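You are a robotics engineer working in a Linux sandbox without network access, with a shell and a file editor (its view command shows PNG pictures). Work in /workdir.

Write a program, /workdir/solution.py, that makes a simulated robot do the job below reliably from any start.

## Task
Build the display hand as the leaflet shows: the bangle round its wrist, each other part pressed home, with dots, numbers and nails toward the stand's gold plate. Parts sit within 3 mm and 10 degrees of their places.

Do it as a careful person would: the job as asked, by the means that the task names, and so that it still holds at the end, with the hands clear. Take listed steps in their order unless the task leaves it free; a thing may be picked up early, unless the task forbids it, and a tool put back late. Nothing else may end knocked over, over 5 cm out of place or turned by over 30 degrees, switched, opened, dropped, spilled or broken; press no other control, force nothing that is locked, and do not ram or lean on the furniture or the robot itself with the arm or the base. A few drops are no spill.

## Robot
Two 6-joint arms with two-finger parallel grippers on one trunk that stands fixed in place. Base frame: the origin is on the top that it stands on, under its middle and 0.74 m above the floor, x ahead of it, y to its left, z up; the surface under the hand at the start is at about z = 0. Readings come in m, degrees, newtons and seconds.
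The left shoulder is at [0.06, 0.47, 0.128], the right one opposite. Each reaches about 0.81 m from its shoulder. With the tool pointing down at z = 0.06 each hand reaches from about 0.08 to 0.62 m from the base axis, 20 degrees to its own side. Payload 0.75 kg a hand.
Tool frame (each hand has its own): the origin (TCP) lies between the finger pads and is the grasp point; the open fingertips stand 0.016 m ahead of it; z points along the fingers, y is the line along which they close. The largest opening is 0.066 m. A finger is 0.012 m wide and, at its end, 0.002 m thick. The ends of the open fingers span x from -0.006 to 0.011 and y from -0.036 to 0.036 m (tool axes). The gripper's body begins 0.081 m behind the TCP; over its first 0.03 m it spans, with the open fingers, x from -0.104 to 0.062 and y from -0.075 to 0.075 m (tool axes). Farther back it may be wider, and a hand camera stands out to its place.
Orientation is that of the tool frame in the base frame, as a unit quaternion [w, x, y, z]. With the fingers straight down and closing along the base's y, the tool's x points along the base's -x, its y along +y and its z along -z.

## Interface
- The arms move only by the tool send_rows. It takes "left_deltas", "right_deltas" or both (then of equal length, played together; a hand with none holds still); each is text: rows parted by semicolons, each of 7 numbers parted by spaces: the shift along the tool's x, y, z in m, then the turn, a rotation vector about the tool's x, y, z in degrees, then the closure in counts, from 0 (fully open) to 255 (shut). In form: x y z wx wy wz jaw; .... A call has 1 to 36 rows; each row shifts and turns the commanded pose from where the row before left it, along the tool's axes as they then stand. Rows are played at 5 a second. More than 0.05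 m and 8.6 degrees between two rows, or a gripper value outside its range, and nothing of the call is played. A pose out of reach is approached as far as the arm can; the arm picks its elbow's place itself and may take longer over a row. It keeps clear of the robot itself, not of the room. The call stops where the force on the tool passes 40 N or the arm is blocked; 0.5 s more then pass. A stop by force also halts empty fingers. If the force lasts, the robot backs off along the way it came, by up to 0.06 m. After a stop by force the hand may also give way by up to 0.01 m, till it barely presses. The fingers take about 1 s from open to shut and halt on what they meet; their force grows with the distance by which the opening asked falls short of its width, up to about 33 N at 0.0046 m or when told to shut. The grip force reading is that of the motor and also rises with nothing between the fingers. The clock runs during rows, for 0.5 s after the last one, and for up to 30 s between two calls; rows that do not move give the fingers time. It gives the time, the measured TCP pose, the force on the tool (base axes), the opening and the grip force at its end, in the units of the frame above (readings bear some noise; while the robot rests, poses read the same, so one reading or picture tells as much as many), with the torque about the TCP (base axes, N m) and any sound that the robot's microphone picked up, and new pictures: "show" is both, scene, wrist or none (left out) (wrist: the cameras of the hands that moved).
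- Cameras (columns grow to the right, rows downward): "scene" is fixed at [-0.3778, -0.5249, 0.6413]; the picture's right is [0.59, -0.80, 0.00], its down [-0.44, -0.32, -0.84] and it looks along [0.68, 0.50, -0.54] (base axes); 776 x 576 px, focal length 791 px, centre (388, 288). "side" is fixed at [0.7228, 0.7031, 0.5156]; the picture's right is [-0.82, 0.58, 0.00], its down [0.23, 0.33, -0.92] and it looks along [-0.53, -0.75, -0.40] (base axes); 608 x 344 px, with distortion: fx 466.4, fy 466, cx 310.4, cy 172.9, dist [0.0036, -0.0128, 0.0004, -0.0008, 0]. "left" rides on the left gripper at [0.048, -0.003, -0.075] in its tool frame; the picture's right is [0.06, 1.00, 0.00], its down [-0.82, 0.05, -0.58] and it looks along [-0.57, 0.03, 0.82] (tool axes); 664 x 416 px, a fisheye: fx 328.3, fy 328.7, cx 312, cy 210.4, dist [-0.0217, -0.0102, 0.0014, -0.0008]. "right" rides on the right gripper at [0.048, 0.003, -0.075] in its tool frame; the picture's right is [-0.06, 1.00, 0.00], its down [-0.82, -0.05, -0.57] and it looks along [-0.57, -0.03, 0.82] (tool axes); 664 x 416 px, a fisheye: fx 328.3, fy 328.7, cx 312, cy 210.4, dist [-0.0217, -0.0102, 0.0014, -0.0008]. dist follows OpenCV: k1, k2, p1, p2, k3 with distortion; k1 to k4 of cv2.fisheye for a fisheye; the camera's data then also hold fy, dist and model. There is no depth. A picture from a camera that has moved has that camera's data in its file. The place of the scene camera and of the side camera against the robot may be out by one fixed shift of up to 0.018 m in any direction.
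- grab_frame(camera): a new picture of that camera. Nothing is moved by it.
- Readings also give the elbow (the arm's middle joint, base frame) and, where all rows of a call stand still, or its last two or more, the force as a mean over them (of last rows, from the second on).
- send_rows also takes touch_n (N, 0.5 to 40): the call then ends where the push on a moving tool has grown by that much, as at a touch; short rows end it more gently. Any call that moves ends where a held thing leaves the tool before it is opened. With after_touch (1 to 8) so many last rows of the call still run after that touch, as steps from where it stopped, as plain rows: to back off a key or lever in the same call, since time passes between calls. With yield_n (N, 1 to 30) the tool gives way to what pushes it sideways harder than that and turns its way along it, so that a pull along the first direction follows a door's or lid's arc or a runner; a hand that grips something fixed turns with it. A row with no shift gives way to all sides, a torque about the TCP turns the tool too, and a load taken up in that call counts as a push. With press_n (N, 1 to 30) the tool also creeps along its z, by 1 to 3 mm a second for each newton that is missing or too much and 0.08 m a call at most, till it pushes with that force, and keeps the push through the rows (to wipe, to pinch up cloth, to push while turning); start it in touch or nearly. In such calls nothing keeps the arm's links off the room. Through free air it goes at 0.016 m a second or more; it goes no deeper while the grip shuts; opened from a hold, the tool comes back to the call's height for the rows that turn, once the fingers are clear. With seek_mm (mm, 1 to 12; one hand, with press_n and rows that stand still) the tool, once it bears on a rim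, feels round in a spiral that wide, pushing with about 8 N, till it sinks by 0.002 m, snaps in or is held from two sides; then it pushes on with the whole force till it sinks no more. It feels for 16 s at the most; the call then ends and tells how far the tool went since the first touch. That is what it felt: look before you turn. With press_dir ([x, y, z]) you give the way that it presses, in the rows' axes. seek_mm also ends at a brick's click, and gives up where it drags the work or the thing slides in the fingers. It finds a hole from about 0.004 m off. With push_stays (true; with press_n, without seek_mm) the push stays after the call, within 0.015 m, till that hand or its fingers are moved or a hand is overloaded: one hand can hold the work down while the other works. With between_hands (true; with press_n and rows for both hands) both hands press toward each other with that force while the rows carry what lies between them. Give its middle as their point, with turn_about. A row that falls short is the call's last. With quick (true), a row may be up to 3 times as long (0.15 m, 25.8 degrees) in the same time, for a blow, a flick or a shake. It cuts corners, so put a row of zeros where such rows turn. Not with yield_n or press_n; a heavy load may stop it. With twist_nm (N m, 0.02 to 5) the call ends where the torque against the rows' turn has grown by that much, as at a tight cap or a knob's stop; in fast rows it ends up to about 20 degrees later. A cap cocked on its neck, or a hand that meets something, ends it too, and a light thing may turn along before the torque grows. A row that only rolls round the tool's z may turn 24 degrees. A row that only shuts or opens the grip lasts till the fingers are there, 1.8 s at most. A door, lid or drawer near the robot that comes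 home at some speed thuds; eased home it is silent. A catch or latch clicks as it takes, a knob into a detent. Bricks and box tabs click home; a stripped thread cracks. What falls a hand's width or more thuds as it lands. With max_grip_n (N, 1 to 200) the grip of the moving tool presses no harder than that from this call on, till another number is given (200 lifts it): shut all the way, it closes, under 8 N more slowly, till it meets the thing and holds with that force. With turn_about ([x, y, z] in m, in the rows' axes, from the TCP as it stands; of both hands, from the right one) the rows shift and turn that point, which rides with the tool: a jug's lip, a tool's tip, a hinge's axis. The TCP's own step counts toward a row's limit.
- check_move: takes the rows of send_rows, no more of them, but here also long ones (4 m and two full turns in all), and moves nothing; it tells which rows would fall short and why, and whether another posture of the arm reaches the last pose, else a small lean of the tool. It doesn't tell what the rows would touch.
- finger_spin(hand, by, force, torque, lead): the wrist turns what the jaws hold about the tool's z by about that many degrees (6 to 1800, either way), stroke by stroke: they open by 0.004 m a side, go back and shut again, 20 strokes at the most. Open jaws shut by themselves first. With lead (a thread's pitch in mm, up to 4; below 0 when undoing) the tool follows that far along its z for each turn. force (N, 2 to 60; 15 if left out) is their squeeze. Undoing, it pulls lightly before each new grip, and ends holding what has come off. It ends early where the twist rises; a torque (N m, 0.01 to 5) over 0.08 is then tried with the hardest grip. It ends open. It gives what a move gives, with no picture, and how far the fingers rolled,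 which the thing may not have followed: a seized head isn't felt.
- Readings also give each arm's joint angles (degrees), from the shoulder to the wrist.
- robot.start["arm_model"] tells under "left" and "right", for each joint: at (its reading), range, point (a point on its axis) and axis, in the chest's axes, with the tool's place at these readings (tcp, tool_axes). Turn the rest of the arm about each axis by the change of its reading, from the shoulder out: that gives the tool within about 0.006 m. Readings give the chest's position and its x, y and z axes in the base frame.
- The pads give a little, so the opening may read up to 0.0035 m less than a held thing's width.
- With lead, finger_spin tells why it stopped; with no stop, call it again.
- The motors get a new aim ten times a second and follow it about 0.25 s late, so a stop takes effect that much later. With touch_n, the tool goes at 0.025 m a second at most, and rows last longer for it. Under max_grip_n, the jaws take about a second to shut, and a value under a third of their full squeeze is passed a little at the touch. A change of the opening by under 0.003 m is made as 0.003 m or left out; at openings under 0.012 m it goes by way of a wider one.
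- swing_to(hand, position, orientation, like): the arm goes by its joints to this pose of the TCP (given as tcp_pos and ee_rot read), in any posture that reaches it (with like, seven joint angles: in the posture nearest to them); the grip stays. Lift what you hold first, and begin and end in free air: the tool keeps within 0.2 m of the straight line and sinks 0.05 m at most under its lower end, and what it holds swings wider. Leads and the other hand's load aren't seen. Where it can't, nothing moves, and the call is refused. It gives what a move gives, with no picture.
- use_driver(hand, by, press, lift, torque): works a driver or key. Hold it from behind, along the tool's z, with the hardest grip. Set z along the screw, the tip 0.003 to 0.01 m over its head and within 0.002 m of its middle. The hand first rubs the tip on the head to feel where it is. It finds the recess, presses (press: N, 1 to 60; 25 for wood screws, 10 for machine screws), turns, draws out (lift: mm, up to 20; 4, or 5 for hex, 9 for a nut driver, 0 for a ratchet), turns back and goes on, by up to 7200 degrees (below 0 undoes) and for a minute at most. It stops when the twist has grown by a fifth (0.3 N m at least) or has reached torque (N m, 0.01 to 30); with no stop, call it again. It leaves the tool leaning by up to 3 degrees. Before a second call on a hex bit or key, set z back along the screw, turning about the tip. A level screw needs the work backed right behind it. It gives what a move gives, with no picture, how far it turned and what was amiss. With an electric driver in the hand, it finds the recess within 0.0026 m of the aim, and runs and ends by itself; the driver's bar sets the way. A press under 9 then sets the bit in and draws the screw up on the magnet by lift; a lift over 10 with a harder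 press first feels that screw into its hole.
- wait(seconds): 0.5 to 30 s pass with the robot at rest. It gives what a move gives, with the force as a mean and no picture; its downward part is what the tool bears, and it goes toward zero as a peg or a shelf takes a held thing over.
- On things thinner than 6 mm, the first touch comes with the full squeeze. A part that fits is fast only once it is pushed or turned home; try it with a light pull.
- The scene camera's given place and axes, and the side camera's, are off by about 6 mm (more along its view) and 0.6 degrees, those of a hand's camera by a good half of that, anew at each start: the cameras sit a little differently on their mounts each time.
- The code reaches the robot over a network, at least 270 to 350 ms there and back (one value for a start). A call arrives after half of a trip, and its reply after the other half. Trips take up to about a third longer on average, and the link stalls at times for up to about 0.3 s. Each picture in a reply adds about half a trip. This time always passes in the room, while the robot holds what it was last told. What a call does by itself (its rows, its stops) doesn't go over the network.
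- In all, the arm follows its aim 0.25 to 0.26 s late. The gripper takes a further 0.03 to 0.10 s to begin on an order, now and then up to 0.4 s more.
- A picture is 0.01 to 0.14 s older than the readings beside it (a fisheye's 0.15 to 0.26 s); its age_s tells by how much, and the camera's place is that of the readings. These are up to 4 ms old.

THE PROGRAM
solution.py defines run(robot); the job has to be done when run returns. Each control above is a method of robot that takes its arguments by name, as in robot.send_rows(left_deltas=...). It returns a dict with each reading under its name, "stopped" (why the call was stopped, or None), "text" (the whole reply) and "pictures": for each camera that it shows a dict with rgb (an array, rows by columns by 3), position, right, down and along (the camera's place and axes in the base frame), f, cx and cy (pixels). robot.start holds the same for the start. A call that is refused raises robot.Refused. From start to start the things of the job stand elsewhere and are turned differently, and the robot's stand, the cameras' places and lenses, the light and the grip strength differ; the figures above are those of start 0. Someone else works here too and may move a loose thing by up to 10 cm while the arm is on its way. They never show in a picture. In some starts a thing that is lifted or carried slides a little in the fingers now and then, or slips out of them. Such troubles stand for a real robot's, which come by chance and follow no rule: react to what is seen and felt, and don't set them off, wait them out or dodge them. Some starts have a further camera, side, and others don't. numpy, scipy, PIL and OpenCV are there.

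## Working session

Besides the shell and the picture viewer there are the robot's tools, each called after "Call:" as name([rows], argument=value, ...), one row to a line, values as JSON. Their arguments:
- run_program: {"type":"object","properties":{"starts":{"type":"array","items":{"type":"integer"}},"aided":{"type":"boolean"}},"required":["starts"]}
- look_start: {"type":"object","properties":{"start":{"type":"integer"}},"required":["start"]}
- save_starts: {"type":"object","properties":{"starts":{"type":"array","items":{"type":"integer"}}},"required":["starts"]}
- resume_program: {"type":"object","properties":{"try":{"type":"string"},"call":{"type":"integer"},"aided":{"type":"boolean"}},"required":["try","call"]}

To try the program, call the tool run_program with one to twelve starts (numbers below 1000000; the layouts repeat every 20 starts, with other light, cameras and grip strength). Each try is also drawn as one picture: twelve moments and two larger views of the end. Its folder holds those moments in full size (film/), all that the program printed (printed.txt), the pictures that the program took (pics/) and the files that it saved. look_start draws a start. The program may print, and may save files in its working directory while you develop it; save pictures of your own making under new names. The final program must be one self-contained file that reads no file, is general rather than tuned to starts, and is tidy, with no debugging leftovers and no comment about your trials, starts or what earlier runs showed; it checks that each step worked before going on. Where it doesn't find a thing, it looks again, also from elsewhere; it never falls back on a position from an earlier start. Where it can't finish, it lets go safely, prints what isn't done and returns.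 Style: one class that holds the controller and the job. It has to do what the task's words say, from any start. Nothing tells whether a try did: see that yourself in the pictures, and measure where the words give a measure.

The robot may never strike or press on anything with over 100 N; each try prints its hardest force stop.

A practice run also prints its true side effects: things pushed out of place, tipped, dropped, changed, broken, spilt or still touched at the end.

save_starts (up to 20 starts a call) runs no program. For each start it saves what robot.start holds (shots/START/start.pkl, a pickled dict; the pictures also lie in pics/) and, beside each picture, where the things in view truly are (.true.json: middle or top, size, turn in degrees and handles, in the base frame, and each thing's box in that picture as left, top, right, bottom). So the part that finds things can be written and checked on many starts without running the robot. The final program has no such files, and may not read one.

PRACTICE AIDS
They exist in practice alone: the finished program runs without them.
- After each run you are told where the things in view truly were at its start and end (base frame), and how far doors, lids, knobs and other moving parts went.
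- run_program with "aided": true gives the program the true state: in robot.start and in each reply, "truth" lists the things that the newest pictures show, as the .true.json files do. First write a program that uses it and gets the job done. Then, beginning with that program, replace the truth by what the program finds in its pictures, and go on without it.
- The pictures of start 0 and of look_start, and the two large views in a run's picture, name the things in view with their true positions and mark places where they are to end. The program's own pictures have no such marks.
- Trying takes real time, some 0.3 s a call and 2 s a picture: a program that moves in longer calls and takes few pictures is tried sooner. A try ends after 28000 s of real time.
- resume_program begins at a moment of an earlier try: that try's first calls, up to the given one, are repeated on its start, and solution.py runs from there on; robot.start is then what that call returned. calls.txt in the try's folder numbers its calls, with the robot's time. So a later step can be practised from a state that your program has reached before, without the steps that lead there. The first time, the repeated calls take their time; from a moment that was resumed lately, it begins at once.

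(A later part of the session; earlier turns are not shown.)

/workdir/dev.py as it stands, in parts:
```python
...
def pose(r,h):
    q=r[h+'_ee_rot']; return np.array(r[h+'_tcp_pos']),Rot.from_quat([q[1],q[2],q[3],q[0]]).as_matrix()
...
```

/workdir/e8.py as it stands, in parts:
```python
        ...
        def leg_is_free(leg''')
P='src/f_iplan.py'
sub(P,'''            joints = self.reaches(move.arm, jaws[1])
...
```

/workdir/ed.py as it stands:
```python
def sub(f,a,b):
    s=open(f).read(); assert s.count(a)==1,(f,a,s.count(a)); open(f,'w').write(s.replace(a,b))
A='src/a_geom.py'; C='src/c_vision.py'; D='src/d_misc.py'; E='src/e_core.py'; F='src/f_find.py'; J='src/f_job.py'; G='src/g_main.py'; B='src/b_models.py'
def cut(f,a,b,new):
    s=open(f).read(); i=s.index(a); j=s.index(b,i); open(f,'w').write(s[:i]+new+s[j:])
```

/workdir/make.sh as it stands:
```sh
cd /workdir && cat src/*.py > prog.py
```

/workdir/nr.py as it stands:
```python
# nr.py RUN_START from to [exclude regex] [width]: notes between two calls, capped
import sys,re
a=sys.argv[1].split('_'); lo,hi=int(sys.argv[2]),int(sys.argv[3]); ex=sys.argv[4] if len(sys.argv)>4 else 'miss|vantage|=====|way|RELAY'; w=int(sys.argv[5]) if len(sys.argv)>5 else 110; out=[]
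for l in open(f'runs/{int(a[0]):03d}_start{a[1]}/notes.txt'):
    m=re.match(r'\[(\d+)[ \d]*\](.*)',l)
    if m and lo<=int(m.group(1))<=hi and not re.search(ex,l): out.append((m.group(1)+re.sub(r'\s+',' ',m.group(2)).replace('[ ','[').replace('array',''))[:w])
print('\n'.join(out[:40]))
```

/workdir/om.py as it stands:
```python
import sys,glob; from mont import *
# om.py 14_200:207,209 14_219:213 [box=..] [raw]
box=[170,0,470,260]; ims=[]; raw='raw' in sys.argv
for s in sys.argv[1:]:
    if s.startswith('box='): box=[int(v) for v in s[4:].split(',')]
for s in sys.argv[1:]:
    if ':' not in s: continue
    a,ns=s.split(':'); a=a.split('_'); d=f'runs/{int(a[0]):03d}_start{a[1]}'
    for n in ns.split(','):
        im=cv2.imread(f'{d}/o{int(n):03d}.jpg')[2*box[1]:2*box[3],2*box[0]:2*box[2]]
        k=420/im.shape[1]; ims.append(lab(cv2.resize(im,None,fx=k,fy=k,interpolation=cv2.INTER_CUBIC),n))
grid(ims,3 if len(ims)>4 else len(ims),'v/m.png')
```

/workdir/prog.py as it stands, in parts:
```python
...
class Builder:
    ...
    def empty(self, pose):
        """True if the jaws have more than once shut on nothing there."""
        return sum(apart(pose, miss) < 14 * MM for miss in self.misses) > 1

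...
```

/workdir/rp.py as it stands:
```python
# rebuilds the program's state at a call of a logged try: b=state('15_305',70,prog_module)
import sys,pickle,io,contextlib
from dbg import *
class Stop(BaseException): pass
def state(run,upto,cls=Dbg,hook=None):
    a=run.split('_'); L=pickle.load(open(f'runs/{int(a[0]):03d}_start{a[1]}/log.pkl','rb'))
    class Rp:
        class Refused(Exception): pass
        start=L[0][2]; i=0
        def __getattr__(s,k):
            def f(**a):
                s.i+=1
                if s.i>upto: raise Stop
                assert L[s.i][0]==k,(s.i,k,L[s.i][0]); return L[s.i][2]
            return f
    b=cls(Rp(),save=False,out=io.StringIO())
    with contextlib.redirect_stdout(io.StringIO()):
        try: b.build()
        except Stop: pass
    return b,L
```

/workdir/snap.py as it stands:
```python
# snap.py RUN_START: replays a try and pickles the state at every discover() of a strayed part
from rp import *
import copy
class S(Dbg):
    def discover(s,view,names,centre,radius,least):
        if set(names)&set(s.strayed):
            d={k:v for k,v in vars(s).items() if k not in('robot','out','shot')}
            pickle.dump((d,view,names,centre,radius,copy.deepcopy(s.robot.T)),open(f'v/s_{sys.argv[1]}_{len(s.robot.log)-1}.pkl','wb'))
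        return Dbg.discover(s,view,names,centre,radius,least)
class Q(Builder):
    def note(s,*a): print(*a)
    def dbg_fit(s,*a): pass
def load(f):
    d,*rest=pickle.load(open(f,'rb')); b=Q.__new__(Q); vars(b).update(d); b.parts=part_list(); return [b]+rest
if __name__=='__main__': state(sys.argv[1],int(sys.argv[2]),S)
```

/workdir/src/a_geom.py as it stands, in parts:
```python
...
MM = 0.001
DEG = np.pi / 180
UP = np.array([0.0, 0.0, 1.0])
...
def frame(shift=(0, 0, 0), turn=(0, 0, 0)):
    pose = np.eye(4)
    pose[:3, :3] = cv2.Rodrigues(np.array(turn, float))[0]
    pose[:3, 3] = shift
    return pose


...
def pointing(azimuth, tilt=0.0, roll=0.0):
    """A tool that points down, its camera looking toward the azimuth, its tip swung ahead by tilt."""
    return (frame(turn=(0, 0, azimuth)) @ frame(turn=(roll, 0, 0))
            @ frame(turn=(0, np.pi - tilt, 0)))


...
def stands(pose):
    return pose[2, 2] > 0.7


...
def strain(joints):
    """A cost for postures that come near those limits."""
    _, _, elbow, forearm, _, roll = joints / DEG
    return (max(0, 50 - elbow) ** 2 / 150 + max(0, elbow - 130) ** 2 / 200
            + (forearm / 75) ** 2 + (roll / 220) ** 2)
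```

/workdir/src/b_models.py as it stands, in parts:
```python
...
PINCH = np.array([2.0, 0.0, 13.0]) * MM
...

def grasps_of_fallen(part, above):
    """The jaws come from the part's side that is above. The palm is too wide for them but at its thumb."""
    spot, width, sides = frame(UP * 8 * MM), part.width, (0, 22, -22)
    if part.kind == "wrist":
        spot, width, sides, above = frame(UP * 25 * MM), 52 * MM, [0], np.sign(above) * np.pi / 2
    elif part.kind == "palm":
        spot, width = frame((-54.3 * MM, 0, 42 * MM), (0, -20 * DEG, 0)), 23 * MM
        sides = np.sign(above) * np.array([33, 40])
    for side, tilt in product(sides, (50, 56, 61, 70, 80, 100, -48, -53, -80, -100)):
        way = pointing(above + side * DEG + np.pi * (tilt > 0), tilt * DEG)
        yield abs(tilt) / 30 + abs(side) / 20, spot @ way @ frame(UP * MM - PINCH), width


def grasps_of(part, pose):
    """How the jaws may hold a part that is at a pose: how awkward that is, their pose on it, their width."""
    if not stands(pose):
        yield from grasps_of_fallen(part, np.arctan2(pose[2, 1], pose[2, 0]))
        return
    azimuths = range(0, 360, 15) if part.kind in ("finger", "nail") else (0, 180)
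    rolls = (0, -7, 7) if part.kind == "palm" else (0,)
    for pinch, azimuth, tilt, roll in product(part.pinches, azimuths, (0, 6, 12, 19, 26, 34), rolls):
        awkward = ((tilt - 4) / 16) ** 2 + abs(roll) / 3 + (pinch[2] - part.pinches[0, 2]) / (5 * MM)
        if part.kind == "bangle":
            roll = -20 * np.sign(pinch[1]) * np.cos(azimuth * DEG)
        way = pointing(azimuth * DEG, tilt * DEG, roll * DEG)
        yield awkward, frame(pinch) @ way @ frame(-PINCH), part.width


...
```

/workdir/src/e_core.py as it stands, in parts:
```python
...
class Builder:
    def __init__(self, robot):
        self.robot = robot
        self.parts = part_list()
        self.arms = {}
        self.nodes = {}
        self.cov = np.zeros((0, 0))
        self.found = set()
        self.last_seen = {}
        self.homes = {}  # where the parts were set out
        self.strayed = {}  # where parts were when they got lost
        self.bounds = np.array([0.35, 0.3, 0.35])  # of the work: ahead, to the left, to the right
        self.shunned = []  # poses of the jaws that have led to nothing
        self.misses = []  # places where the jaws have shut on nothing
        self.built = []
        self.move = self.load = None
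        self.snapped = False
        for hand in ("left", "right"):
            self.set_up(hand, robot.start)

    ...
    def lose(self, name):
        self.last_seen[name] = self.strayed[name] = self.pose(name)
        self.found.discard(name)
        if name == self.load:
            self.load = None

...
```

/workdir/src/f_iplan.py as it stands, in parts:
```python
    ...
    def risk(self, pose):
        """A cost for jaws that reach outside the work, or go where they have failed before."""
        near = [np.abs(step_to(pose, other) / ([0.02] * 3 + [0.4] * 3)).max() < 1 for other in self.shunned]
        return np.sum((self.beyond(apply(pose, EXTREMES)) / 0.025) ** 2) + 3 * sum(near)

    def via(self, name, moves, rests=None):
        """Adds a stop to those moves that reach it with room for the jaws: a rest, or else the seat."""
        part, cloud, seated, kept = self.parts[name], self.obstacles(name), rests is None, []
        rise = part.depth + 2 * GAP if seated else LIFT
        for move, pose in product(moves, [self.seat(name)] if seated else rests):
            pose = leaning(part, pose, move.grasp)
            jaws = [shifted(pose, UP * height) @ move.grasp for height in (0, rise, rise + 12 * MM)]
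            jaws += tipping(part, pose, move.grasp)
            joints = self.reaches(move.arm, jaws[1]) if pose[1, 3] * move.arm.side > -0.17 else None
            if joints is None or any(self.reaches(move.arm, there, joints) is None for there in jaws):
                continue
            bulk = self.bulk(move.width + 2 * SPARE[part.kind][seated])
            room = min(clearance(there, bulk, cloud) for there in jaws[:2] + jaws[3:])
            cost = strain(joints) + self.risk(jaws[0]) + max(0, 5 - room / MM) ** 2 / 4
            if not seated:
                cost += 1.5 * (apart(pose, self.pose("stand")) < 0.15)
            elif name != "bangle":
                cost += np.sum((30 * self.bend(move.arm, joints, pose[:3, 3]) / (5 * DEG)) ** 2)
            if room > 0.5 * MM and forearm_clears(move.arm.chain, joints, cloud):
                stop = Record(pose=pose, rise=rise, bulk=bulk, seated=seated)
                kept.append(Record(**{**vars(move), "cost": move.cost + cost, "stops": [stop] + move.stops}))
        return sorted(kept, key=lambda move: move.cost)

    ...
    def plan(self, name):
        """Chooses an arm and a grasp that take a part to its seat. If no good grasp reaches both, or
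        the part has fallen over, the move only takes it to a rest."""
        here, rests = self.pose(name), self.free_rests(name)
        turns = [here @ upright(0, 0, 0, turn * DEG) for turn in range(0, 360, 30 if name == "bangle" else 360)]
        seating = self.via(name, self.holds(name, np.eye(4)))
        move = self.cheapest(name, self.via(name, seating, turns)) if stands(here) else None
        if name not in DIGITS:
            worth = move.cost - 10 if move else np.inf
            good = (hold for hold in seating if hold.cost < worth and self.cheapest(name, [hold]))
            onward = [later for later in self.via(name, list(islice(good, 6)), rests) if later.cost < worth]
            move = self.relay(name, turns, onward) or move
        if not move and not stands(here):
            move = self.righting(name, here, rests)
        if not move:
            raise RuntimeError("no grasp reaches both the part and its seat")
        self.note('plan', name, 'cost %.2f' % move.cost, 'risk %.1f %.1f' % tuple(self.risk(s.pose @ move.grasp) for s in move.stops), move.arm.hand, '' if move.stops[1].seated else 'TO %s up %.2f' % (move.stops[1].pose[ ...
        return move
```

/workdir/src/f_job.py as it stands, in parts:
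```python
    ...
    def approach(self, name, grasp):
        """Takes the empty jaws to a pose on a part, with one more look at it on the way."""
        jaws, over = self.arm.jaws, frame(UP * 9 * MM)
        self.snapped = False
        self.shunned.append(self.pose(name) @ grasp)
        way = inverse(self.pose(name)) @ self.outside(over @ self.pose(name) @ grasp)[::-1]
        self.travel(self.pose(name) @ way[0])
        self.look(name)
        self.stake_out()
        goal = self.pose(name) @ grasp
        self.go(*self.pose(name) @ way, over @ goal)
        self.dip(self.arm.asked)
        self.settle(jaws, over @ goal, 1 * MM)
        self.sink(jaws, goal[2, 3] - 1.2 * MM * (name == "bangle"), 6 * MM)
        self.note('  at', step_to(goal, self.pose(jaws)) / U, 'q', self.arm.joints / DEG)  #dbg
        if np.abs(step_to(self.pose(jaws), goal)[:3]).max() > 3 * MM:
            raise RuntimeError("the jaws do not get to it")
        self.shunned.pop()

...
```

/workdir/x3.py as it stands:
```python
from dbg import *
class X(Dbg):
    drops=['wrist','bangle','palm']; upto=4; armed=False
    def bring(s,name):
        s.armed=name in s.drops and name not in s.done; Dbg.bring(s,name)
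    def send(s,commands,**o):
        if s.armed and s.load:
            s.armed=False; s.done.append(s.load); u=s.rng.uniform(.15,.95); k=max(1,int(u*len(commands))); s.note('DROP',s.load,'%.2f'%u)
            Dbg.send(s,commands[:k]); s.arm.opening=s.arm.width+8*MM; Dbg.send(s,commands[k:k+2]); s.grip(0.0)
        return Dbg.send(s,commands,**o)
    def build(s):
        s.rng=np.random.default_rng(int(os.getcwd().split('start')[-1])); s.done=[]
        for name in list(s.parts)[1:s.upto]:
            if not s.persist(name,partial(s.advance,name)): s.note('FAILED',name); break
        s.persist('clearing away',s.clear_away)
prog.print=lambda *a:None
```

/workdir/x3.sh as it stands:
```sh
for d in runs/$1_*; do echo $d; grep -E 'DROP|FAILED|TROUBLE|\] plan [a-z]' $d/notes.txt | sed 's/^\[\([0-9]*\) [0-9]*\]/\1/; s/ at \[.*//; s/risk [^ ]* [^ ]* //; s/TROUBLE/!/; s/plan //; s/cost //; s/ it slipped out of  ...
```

Call:
run_program(starts=[411,412,413,414,416])

```text
start 411: the program ran to its end; ended at 2502 s after 595 calls; force stops 0; side effects: none; picture: runs/025_start411/film.png
truly, at the start (base frame, m): hand stand middle [0.31, -0.058, 0.017], turned 62.0 degrees; jade bangle middle [0.297, 0.257, 0.01], turned -107.0 degrees; wrist piece middle [0.268, 0.161, 0.032], turned -107.0 degrees; palm piece middle [0.383, 0.18, 0.046], turned -107.0 degrees; thumb piece middle [0.379, -0.324, 0.031], turned -82.0 degrees; index finger piece middle [0.364, -0.214, 0.038], turned -82.0 degrees; middle finger piece middle [0.384, -0.361, 0.044], turned -82.0 degrees; ring finger piece middle [0.369, -0.251, 0.041], turned -82.0 degrees; little finger piece middle [0.374, -0.288, 0.033], turned -82.0 degrees; red nail tip middle [0.279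, -0.264, 0.021], turned -82.0 degrees; pink nail tip middle [0.294, -0.373, 0.021], turned -82.0 degrees; gold nail tip middle [0.274, -0.227, 0.021], turned -82.0 degrees; purple nail tip middle [0.284, -0.3, 0.021], turned -82.0 degrees; teal nail tip middle [0.289, -0.337, 0.021], turned -82.0 degrees; white finger tray middle [0.324, -0.295, 0.009], turned -82.0 degrees; grey hand part tray middle [0.326, 0.198, 0.006], turned -107.0 degrees
truly, at the end (base frame, m): hand stand middle [0.31, -0.057, 0.017], turned 63.0 degrees; jade bangle middle [0.31, -0.059, 0.024], turned 154.0 degrees; wrist piece middle [0.309, -0.057, 0.046], turned 62.0 degrees; palm piece middle [0.485, 0.072, 0.042], turned -156.0 degrees; thumb piece middle [0.379, -0.324, 0.031], turned -82.0 degrees; index finger piece middle [0.364, -0.214, 0.038], turned -82.0 degrees; middle finger piece middle [0.384, -0.361, 0.044], turned -82.0 degrees; ring finger piece middle [0.369, -0.251, 0.041], turned -82.0 degrees; little finger piece middle [0.374, -0.288, 0.033], turned -82.0 degrees; red nail tip middle [0.279, -0.264, 0.021], turned -82.0 degrees; pink nail tip middle [0.294, -0.373, 0.021], turned -82.0 degrees; gold nail tip middle [0.274, -0.227, 0.021], turned -82.0 degrees; purple nail tip middle [0.284, -0.3, 0.021], turned -82.0 degrees; teal nail tip middle [0.289, -0.337, 0.021], turned -82.0 degrees; white finger tray middle [0.324, -0.295, 0.009], turned -82.0 degrees; grey hand part tray middle [0.325, 0.199, 0.006], turned -107.0 degrees

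start 412: the program ran to its end; ended at 512 s after 247 calls; force stops 0; side effects: none; picture: runs/025_start412/film.png
truly, at the start (base frame, m): hand stand middle [0.263, 0.051, 0.017], turned -16.0 degrees; jade bangle middle [0.224, 0.336, 0.01], turned -80.0 degrees; wrist piece middle [0.242, 0.237, 0.032], turned -80.0 degrees; palm piece middle [0.336, 0.307, 0.046], turned -80.0 degrees; thumb piece middle [0.33, -0.243, 0.031], turned -85.0 degrees; index finger piece middle [0.32, -0.132, 0.038], turned -85.0 degrees; middle finger piece middle [0.333, -0.28, 0.044], turned -85.0 degrees; ring finger piece middle [0.323, -0.169, 0.041], turned -85.0 degrees; little finger piece middle [0.326, -0.206, 0.033], turned -85.0 degrees; red nail tip middle [0.233, -0.177, 0.021], turned -85.0 degrees; pink nail tip middle [0.243, -0.288, 0.021], turned -85.0 degrees; gold nail tip middle [0.229, -0.14, 0.021], turned -85.0 degrees; purple nail tip middle [0.236, -0.214, 0.021], turned -85.0 degrees; teal nail tip middle [0.239, -0.251, 0.021], turned -85.0 degrees; white finger tray middle [0.276, -0.21, 0.009], turned -85.0 degrees; display hand leaflet middle [0.525, -0.175, 0.133], turned -92.0 degrees
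truly, at the end (base frame, m): hand stand middle [0.263, 0.051, 0.017], turned -16.0 degrees; jade bangle middle [0.262, 0.051, 0.024], turned 18.0 degrees; wrist piece middle [0.263, 0.052, 0.046], turned -15.0 degrees; palm piece middle [0.252, 0.055, 0.1], turned -16.0 degrees; thumb piece middle [0.33, -0.243, 0.031], turned -85.0 degrees; index finger piece middle [0.32, -0.132, 0.038], turned -85.0 degrees; middle finger piece middle [0.333, -0.28, 0.044], turned -85.0 degrees; ring finger piece middle [0.323, -0.169, 0.041], turned -85.0 degrees; little finger piece middle [0.326, -0.206, 0.033], turned -85.0 degrees; red nail tip middle [0.233, -0.177, 0.021], turned -85.0 degrees; pink nail tip middle [0.243, -0.288, 0.021], turned -85.0 degrees; gold nail tip middle [0.229, -0.14, 0.021], turned -85.0 degrees; purple nail tip middle [0.236, -0.214, 0.021], turned -85.0 degrees; teal nail tip middle [0.239, -0.251, 0.021], turned -85.0 degrees; grey hand part tray middle [0.277, 0.297, 0.006], turned -80.0 degrees; white finger tray middle [0.276, -0.21, 0.009], turned -85.0 degrees

start 413: the program ran to its end; ended at 545 s after 257 calls; force stops 11, the hardest at 63 N; side effects: none; picture: runs/025_start413/film.png
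truly, at the start (base frame, m): hand stand middle [0.156, 0.001, 0.017], turned 61.0 degrees; jade bangle middle [0.176, 0.294, 0.01], turned -86.0 degrees; wrist piece middle [0.182, 0.194, 0.032], turned -86.0 degrees; palm piece middle [0.284, 0.252, 0.046], turned -86.0 degrees; thumb piece middle [0.284, -0.272, 0.031], turned -83.0 degrees; index finger piece middle [0.27, -0.162, 0.038], turned -83.0 degrees; middle finger piece middle [0.288, -0.309, 0.044], turned -83.0 degrees; ring finger piece middle [0.275, -0.199, 0.041], turned -83.0 degrees; little finger piece middle [0.279, -0.235, 0.033], turned -83.0 degrees; red nail tip middle [0.185, -0.21, 0.021], turned -83.0 degrees; pink nail tip middle [0.198, -0.32, 0.021], turned -83.0 degrees; gold nail tip middle [0.18, -0.173, 0.021], turned -83.0 degrees; purple nail tip middle [0.189, -0.247, 0.021], turned -83.0 degrees; teal nail tip middle [0.194, -0.283, 0.021], turned -83.0 degrees; pink staff t-shirt middle [0.384, 0.496, 0.049], its own corners (two of the hem, then the upper outer ends) [[0.508, 0.501, 0.013], [0.373, 0.499, 0.005], [0.485, 0.571, 0.005], [0.458, 0.434, 0.005]], the middle of its top edge [0.247, 0.526, 0.006], 12% lying open; shirt basket middle [0.375, 0.5, 0.035], turned -90.0 degrees
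truly, at the end (base frame, m): hand stand middle [0.156, 0.001, 0.017], turned 61.0 degrees; jade bangle middle [0.155, -0.001, 0.024], turned 74.0 degrees; wrist piece middle [0.155, 0.001, 0.046], turned 62.0 degrees; palm piece middle [0.371, 0.222, 0.021], turned -106.0 degrees; thumb piece middle [0.284, -0.272, 0.031], turned -83.0 degrees; index finger piece middle [0.27, -0.162, 0.038], turned -83.0 degrees; middle finger piece middle [0.288, -0.309, 0.044], turned -83.0 degrees; ring finger piece middle [0.275, -0.199, 0.041], turned -83.0 degrees; little finger piece middle [0.279, -0.235, 0.033], turned -83.0 degrees; red nail tip middle [0.185, -0.21, 0.021], turned -83.0 degrees; pink nail tip middle [0.198, -0.32, 0.021], turned -83.0 degrees; gold nail tip middle [0.18, -0.173, 0.021], turned -83.0 degrees; purple nail tip middle [0.189, -0.247, 0.021], turned -83.0 degrees; teal nail tip middle [0.194, -0.283, 0.021], turned -83.0 degrees; white finger tray middle [0.23, -0.242, 0.009], turned -83.0 degrees; grey hand part tray middle [0.224, 0.249, 0.006], turned -86.0 degrees

start 414: the program ran to its end; ended at 647 s after 301 calls; force stops 0; side effects: none; picture: runs/025_start414/film.png
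truly, at the start (base frame, m): hand stand middle [0.209, -0.007, 0.017], turned -168.0 degrees; jade bangle middle [0.229, 0.304, 0.01], turned -95.0 degrees; wrist piece middle [0.221, 0.204, 0.032], turned -95.0 degrees; palm piece middle [0.329, 0.248, 0.046], turned -95.0 degrees; thumb piece middle [0.307, -0.292, 0.031], turned -95.0 degrees; index finger piece middle [0.317, -0.181, 0.038], turned -95.0 degrees; middle finger piece middle [0.304, -0.329, 0.044], turned -95.0 degrees; ring finger piece middle [0.313, -0.218, 0.041], turned -95.0 degrees; little finger piece middle [0.31, -0.255, 0.033], turned -95.0 degrees; red nail tip middle [0.223, -0.21, 0.021], turned -95.0 degrees; pink nail tip middle [0.214, -0.321, 0.021], turned -95.0 degrees; gold nail tip middle [0.226, -0.173, 0.021], turned -95.0 degrees; purple nail tip middle [0.22, -0.247, 0.021], turned -95.0 degrees; teal nail tip middle [0.217, -0.284, 0.021], turned -95.0 degrees; pink staff t-shirt middle [0.434, 0.496, 0.049], its own corners (two of the hem, then the upper outer ends) [[0.558, 0.501, 0.013], [0.422, 0.499, 0.005], [0.535, 0.571, 0.005], [0.508, 0.434, 0.005]], the middle of its top edge [0.297, 0.527, 0.006], 12% lying open; shirt basket middle [0.425, 0.5, 0.035], turned -90.0 degrees
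truly, at the end (base frame, m): hand stand middle [0.209, -0.007, 0.017], turned -168.0 degrees; jade bangle middle [0.209, -0.006, 0.024], turned -118.0 degrees; wrist piece middle [0.209, -0.008, 0.046], turned -168.0 degrees; palm piece middle [0.221, -0.005, 0.1], turned -168.0 degrees; thumb piece middle [0.307, -0.292, 0.031], turned -95.0 degrees; index finger piece middle [0.317, -0.181, 0.038], turned -95.0 degrees; middle finger piece middle [0.304, -0.329, 0.044], turned -95.0 degrees; ring finger piece middle [0.313, -0.218, 0.041], turned -95.0 degrees; little finger piece middle [0.31, -0.255, 0.033], turned -95.0 degrees; red nail tip middle [0.223, -0.21, 0.021], turned -95.0 degrees; pink nail tip middle [0.214, -0.321, 0.021], turned -95.0 degrees; gold nail tip middle [0.226, -0.173, 0.021], turned -95.0 degrees; purple nail tip middle [0.22, -0.247, 0.021], turned -95.0 degrees; teal nail tip middle [0.217, -0.284, 0.021], turned -95.0 degrees; white finger tray middle [0.26, -0.251, 0.009], turned -95.0 degrees; grey hand part tray middle [0.269, 0.254, 0.006], turned -94.0 degrees

start 416: the program ran to its end; ended at 908 s after 286 calls; force stops 0; side effects: none; picture: runs/025_start416/film.png
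truly, at the start (base frame, m): hand stand middle [0.299, -0.035, 0.017], turned -180.0 degrees; jade bangle middle [0.225, 0.276, 0.01], turned -79.0 degrees; wrist piece middle [0.245, 0.178, 0.032], turned -79.0 degrees; palm piece middle [0.337, 0.249, 0.046], turned -79.0 degrees; thumb piece middle [0.325, -0.277, 0.031], turned -90.0 degrees; index finger piece middle [0.325, -0.166, 0.038], turned -90.0 degrees; middle finger piece middle [0.325, -0.314, 0.044], turned -90.0 degrees; ring finger piece middle [0.325, -0.203, 0.041], turned -90.0 degrees; little finger piece middle [0.325, -0.24, 0.033], turned -90.0 degrees; red nail tip middle [0.234, -0.203, 0.021], turned -90.0 degrees; pink nail tip middle [0.234, -0.314, 0.021], turned -90.0 degrees; gold nail tip middle [0.234, -0.166, 0.021], turned -90.0 degrees; purple nail tip middle [0.234, -0.24, 0.021], turned -90.0 degrees; teal nail tip middle [0.234, -0.277, 0.021], turned -90.0 degrees; display hand leaflet middle [0.541, -0.074, 0.133], turned -85.0 degrees; grey hand part tray middle [0.279, 0.238, 0.006], turned -79.0 degrees
truly, at the end (base frame, m): hand stand middle [0.299, -0.034, 0.017], turned -180.0 degrees; jade bangle middle [0.299, -0.035, 0.024], turned 34.0 degrees; wrist piece middle [0.299, -0.035, 0.046], turned -180.0 degrees; palm piece middle [0.287, 0.185, 0.022], turned -82.0 degrees; thumb piece middle [0.325, -0.277, 0.031], turned -90.0 degrees; index finger piece middle [0.325, -0.166, 0.038], turned -90.0 degrees; middle finger piece middle [0.325, -0.314, 0.044], turned -90.0 degrees; ring finger piece middle [0.325, -0.203, 0.041], turned -90.0 degrees; little finger piece middle [0.325, -0.24, 0.033], turned -90.0 degrees; red nail tip middle [0.234, -0.203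, 0.021], turned -90.0 degrees; pink nail tip middle [0.234, -0.314, 0.021], turned -90.0 degrees; gold nail tip middle [0.234, -0.166, 0.021], turned -90.0 degrees; purple nail tip middle [0.234, -0.24, 0.021], turned -90.0 degrees; teal nail tip middle [0.234, -0.277, 0.021], turned -90.0 degrees; white finger tray middle [0.275, -0.24, 0.009], turned -90.0 degrees; grey hand part tray middle [0.287, 0.219, 0.006], turned -79.0 degrees
```

```bash
cd /workdir && sh x3.sh 025
```

```text
runs/025_start411
22 wrist 2.80 ;36 DROP wrist 0.24;39 ! wrist slip;55 wrist 2.73 ;99 bangle 2.14 ;110 DROP bangle 0.87;114 ! bangle slip;124 bangle 8.49 ;169 palm 4.88 ;180 DROP palm 0.95;184 ! palm slip;318 ! palm it is nowhere to be seen;415 ! palm it is nowhere to be seen;498 ! palm it is nowhere to be seen;579 ! palm no grasp;581 ! palm no grasp;583 ! palm no grasp;585 ! palm no grasp;587 ! palm no grasp;589 ! palm no grasp;591 ! palm no grasp;593 ! palm no grasp;593 FAILED palm;
runs/025_start412
22 wrist 0.68 ;33 DROP wrist 0.71;36 ! wrist slip;46 wrist 2.17 ;49 ! wrist the wrist is not where it was;61 wrist 5.17 ;105 bangle 2.36 ;117 DROP bangle 0.55;120 ! bangle slip;130 bangle 2.26 ;181 palm 0.75 ;193 DROP palm 0.28;196 ! palm slip;206 palm 0.72 ;
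runs/025_start413
22 wrist 1.06 ;33 DROP wrist 0.19;36 ! wrist slip;46 wrist 1.05 ;89 bangle 3.28 ;92 ! bangle the bangle is not where it was;101 bangle 3.26 ;112 DROP bangle 0.54;115 ! bangle slip;125 bangle 1.03 ;176 palm 1.08 ;188 DROP palm 0.18;191 ! palm slip;201 palm 41.32 TO [177.2 294.8 20.5] up 0.50;205 ! palm the hand met something;207 palm 45.26 TO [177.2 294.8 20.5] up 0.50;209 ! palm the hand met something;211 palm 48.26 TO [177.2 294.8 20.5] up 0.50;216 ! palm the hand met something;218 palm 51.41 TO [177.2 294.8 20.5] up 0.50;220 ! palm the hand met something;222 palm 54.41 TO [177.2 294.8 20.5] up 0.50;227 ! palm the hand met something;229 palm 57.42 TO [177.2 294.8 20.5] up 0.50;234 ! palm the hand met something;236 palm 60.51 TO [177.2 294.8 20.5] up 0.50;238 ! palm the hand met something;240 palm 63.51 TO [177.2 294.8 20.5] up 0.50;242 ! palm the hand met something;244 palm 66.51 TO [177.2 294.8 20.5] up 0.50;246 ! palm the hand met something;248 palm 69.51 TO [177.2 294.8 20.5] up 0.50;250 ! palm the hand met something;252 palm 72.51 TO [177.2 294.8 20.5] up 0.50;254 ! palm the hand met something;254 FAILED palm;
runs/025_start414
22 wrist 0.92 ;33 DROP wrist 0.51;36 ! wrist slip;46 wrist 2.42 ;85 bangle 4.29 ;97 DROP bangle 0.59;100 ! bangle slip;110 bangle 3.89 right ;115 bangle 2.91 right ;176 palm 1.95 ;182 palm 0.95 ;194 DROP palm 0.59;197 ! palm slip;207 palm 35.08 TO [235.2 302. 20.5] up 0.50;254 palm 0.87 ;
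runs/025_start416
22 wrist 1.49 ;34 DROP wrist 0.15;37 ! wrist slip;47 wrist 1.57 ;84 bangle 4.29 ;97 DROP bangle 0.54;101 ! bangle slip;111 bangle 7.36 right ;116 bangle 6.08 right ;152 palm 4.58 ;157 palm 3.65 ;170 DROP palm 0.35;173 ! palm slip;183 palm 11.05 TO [216.7 272.2 24.2] up -0.00;193 ! palm the jaws do not get to it;195 palm 13.34 TO [216.7 272.2 23.6] up -0.02;206 ! palm the jaws do not get to it;208 palm 16.27 TO [216.7 272.2 23.7] up -0.02;218 ! palm the jaws do not get to it;220 palm 17.28 TO [216.7 272.2 23.6] up -0.02;229 ! palm the jaws do not get to it;231 palm 20.37 TO [216.7 272.2 23.4] up -0.02;241 ! palm the jaws do not get to it;243 palm 20.52 TO [216.7 272.2 23.6] up -0.02;253 ! palm the jaws do not get to it;255 palm 23.56 TO [216.7 272.2 23.7] up -0.02;264 ! palm the jaws do not get to it;266 palm 24.23 TO [216.7 272.2 20.3] up 0.50;277 ! palm the jaws do not get to it;279 ! palm no grasp;281 ! palm no grasp;283 ! palm no grasp;283 FAILED palm;
```

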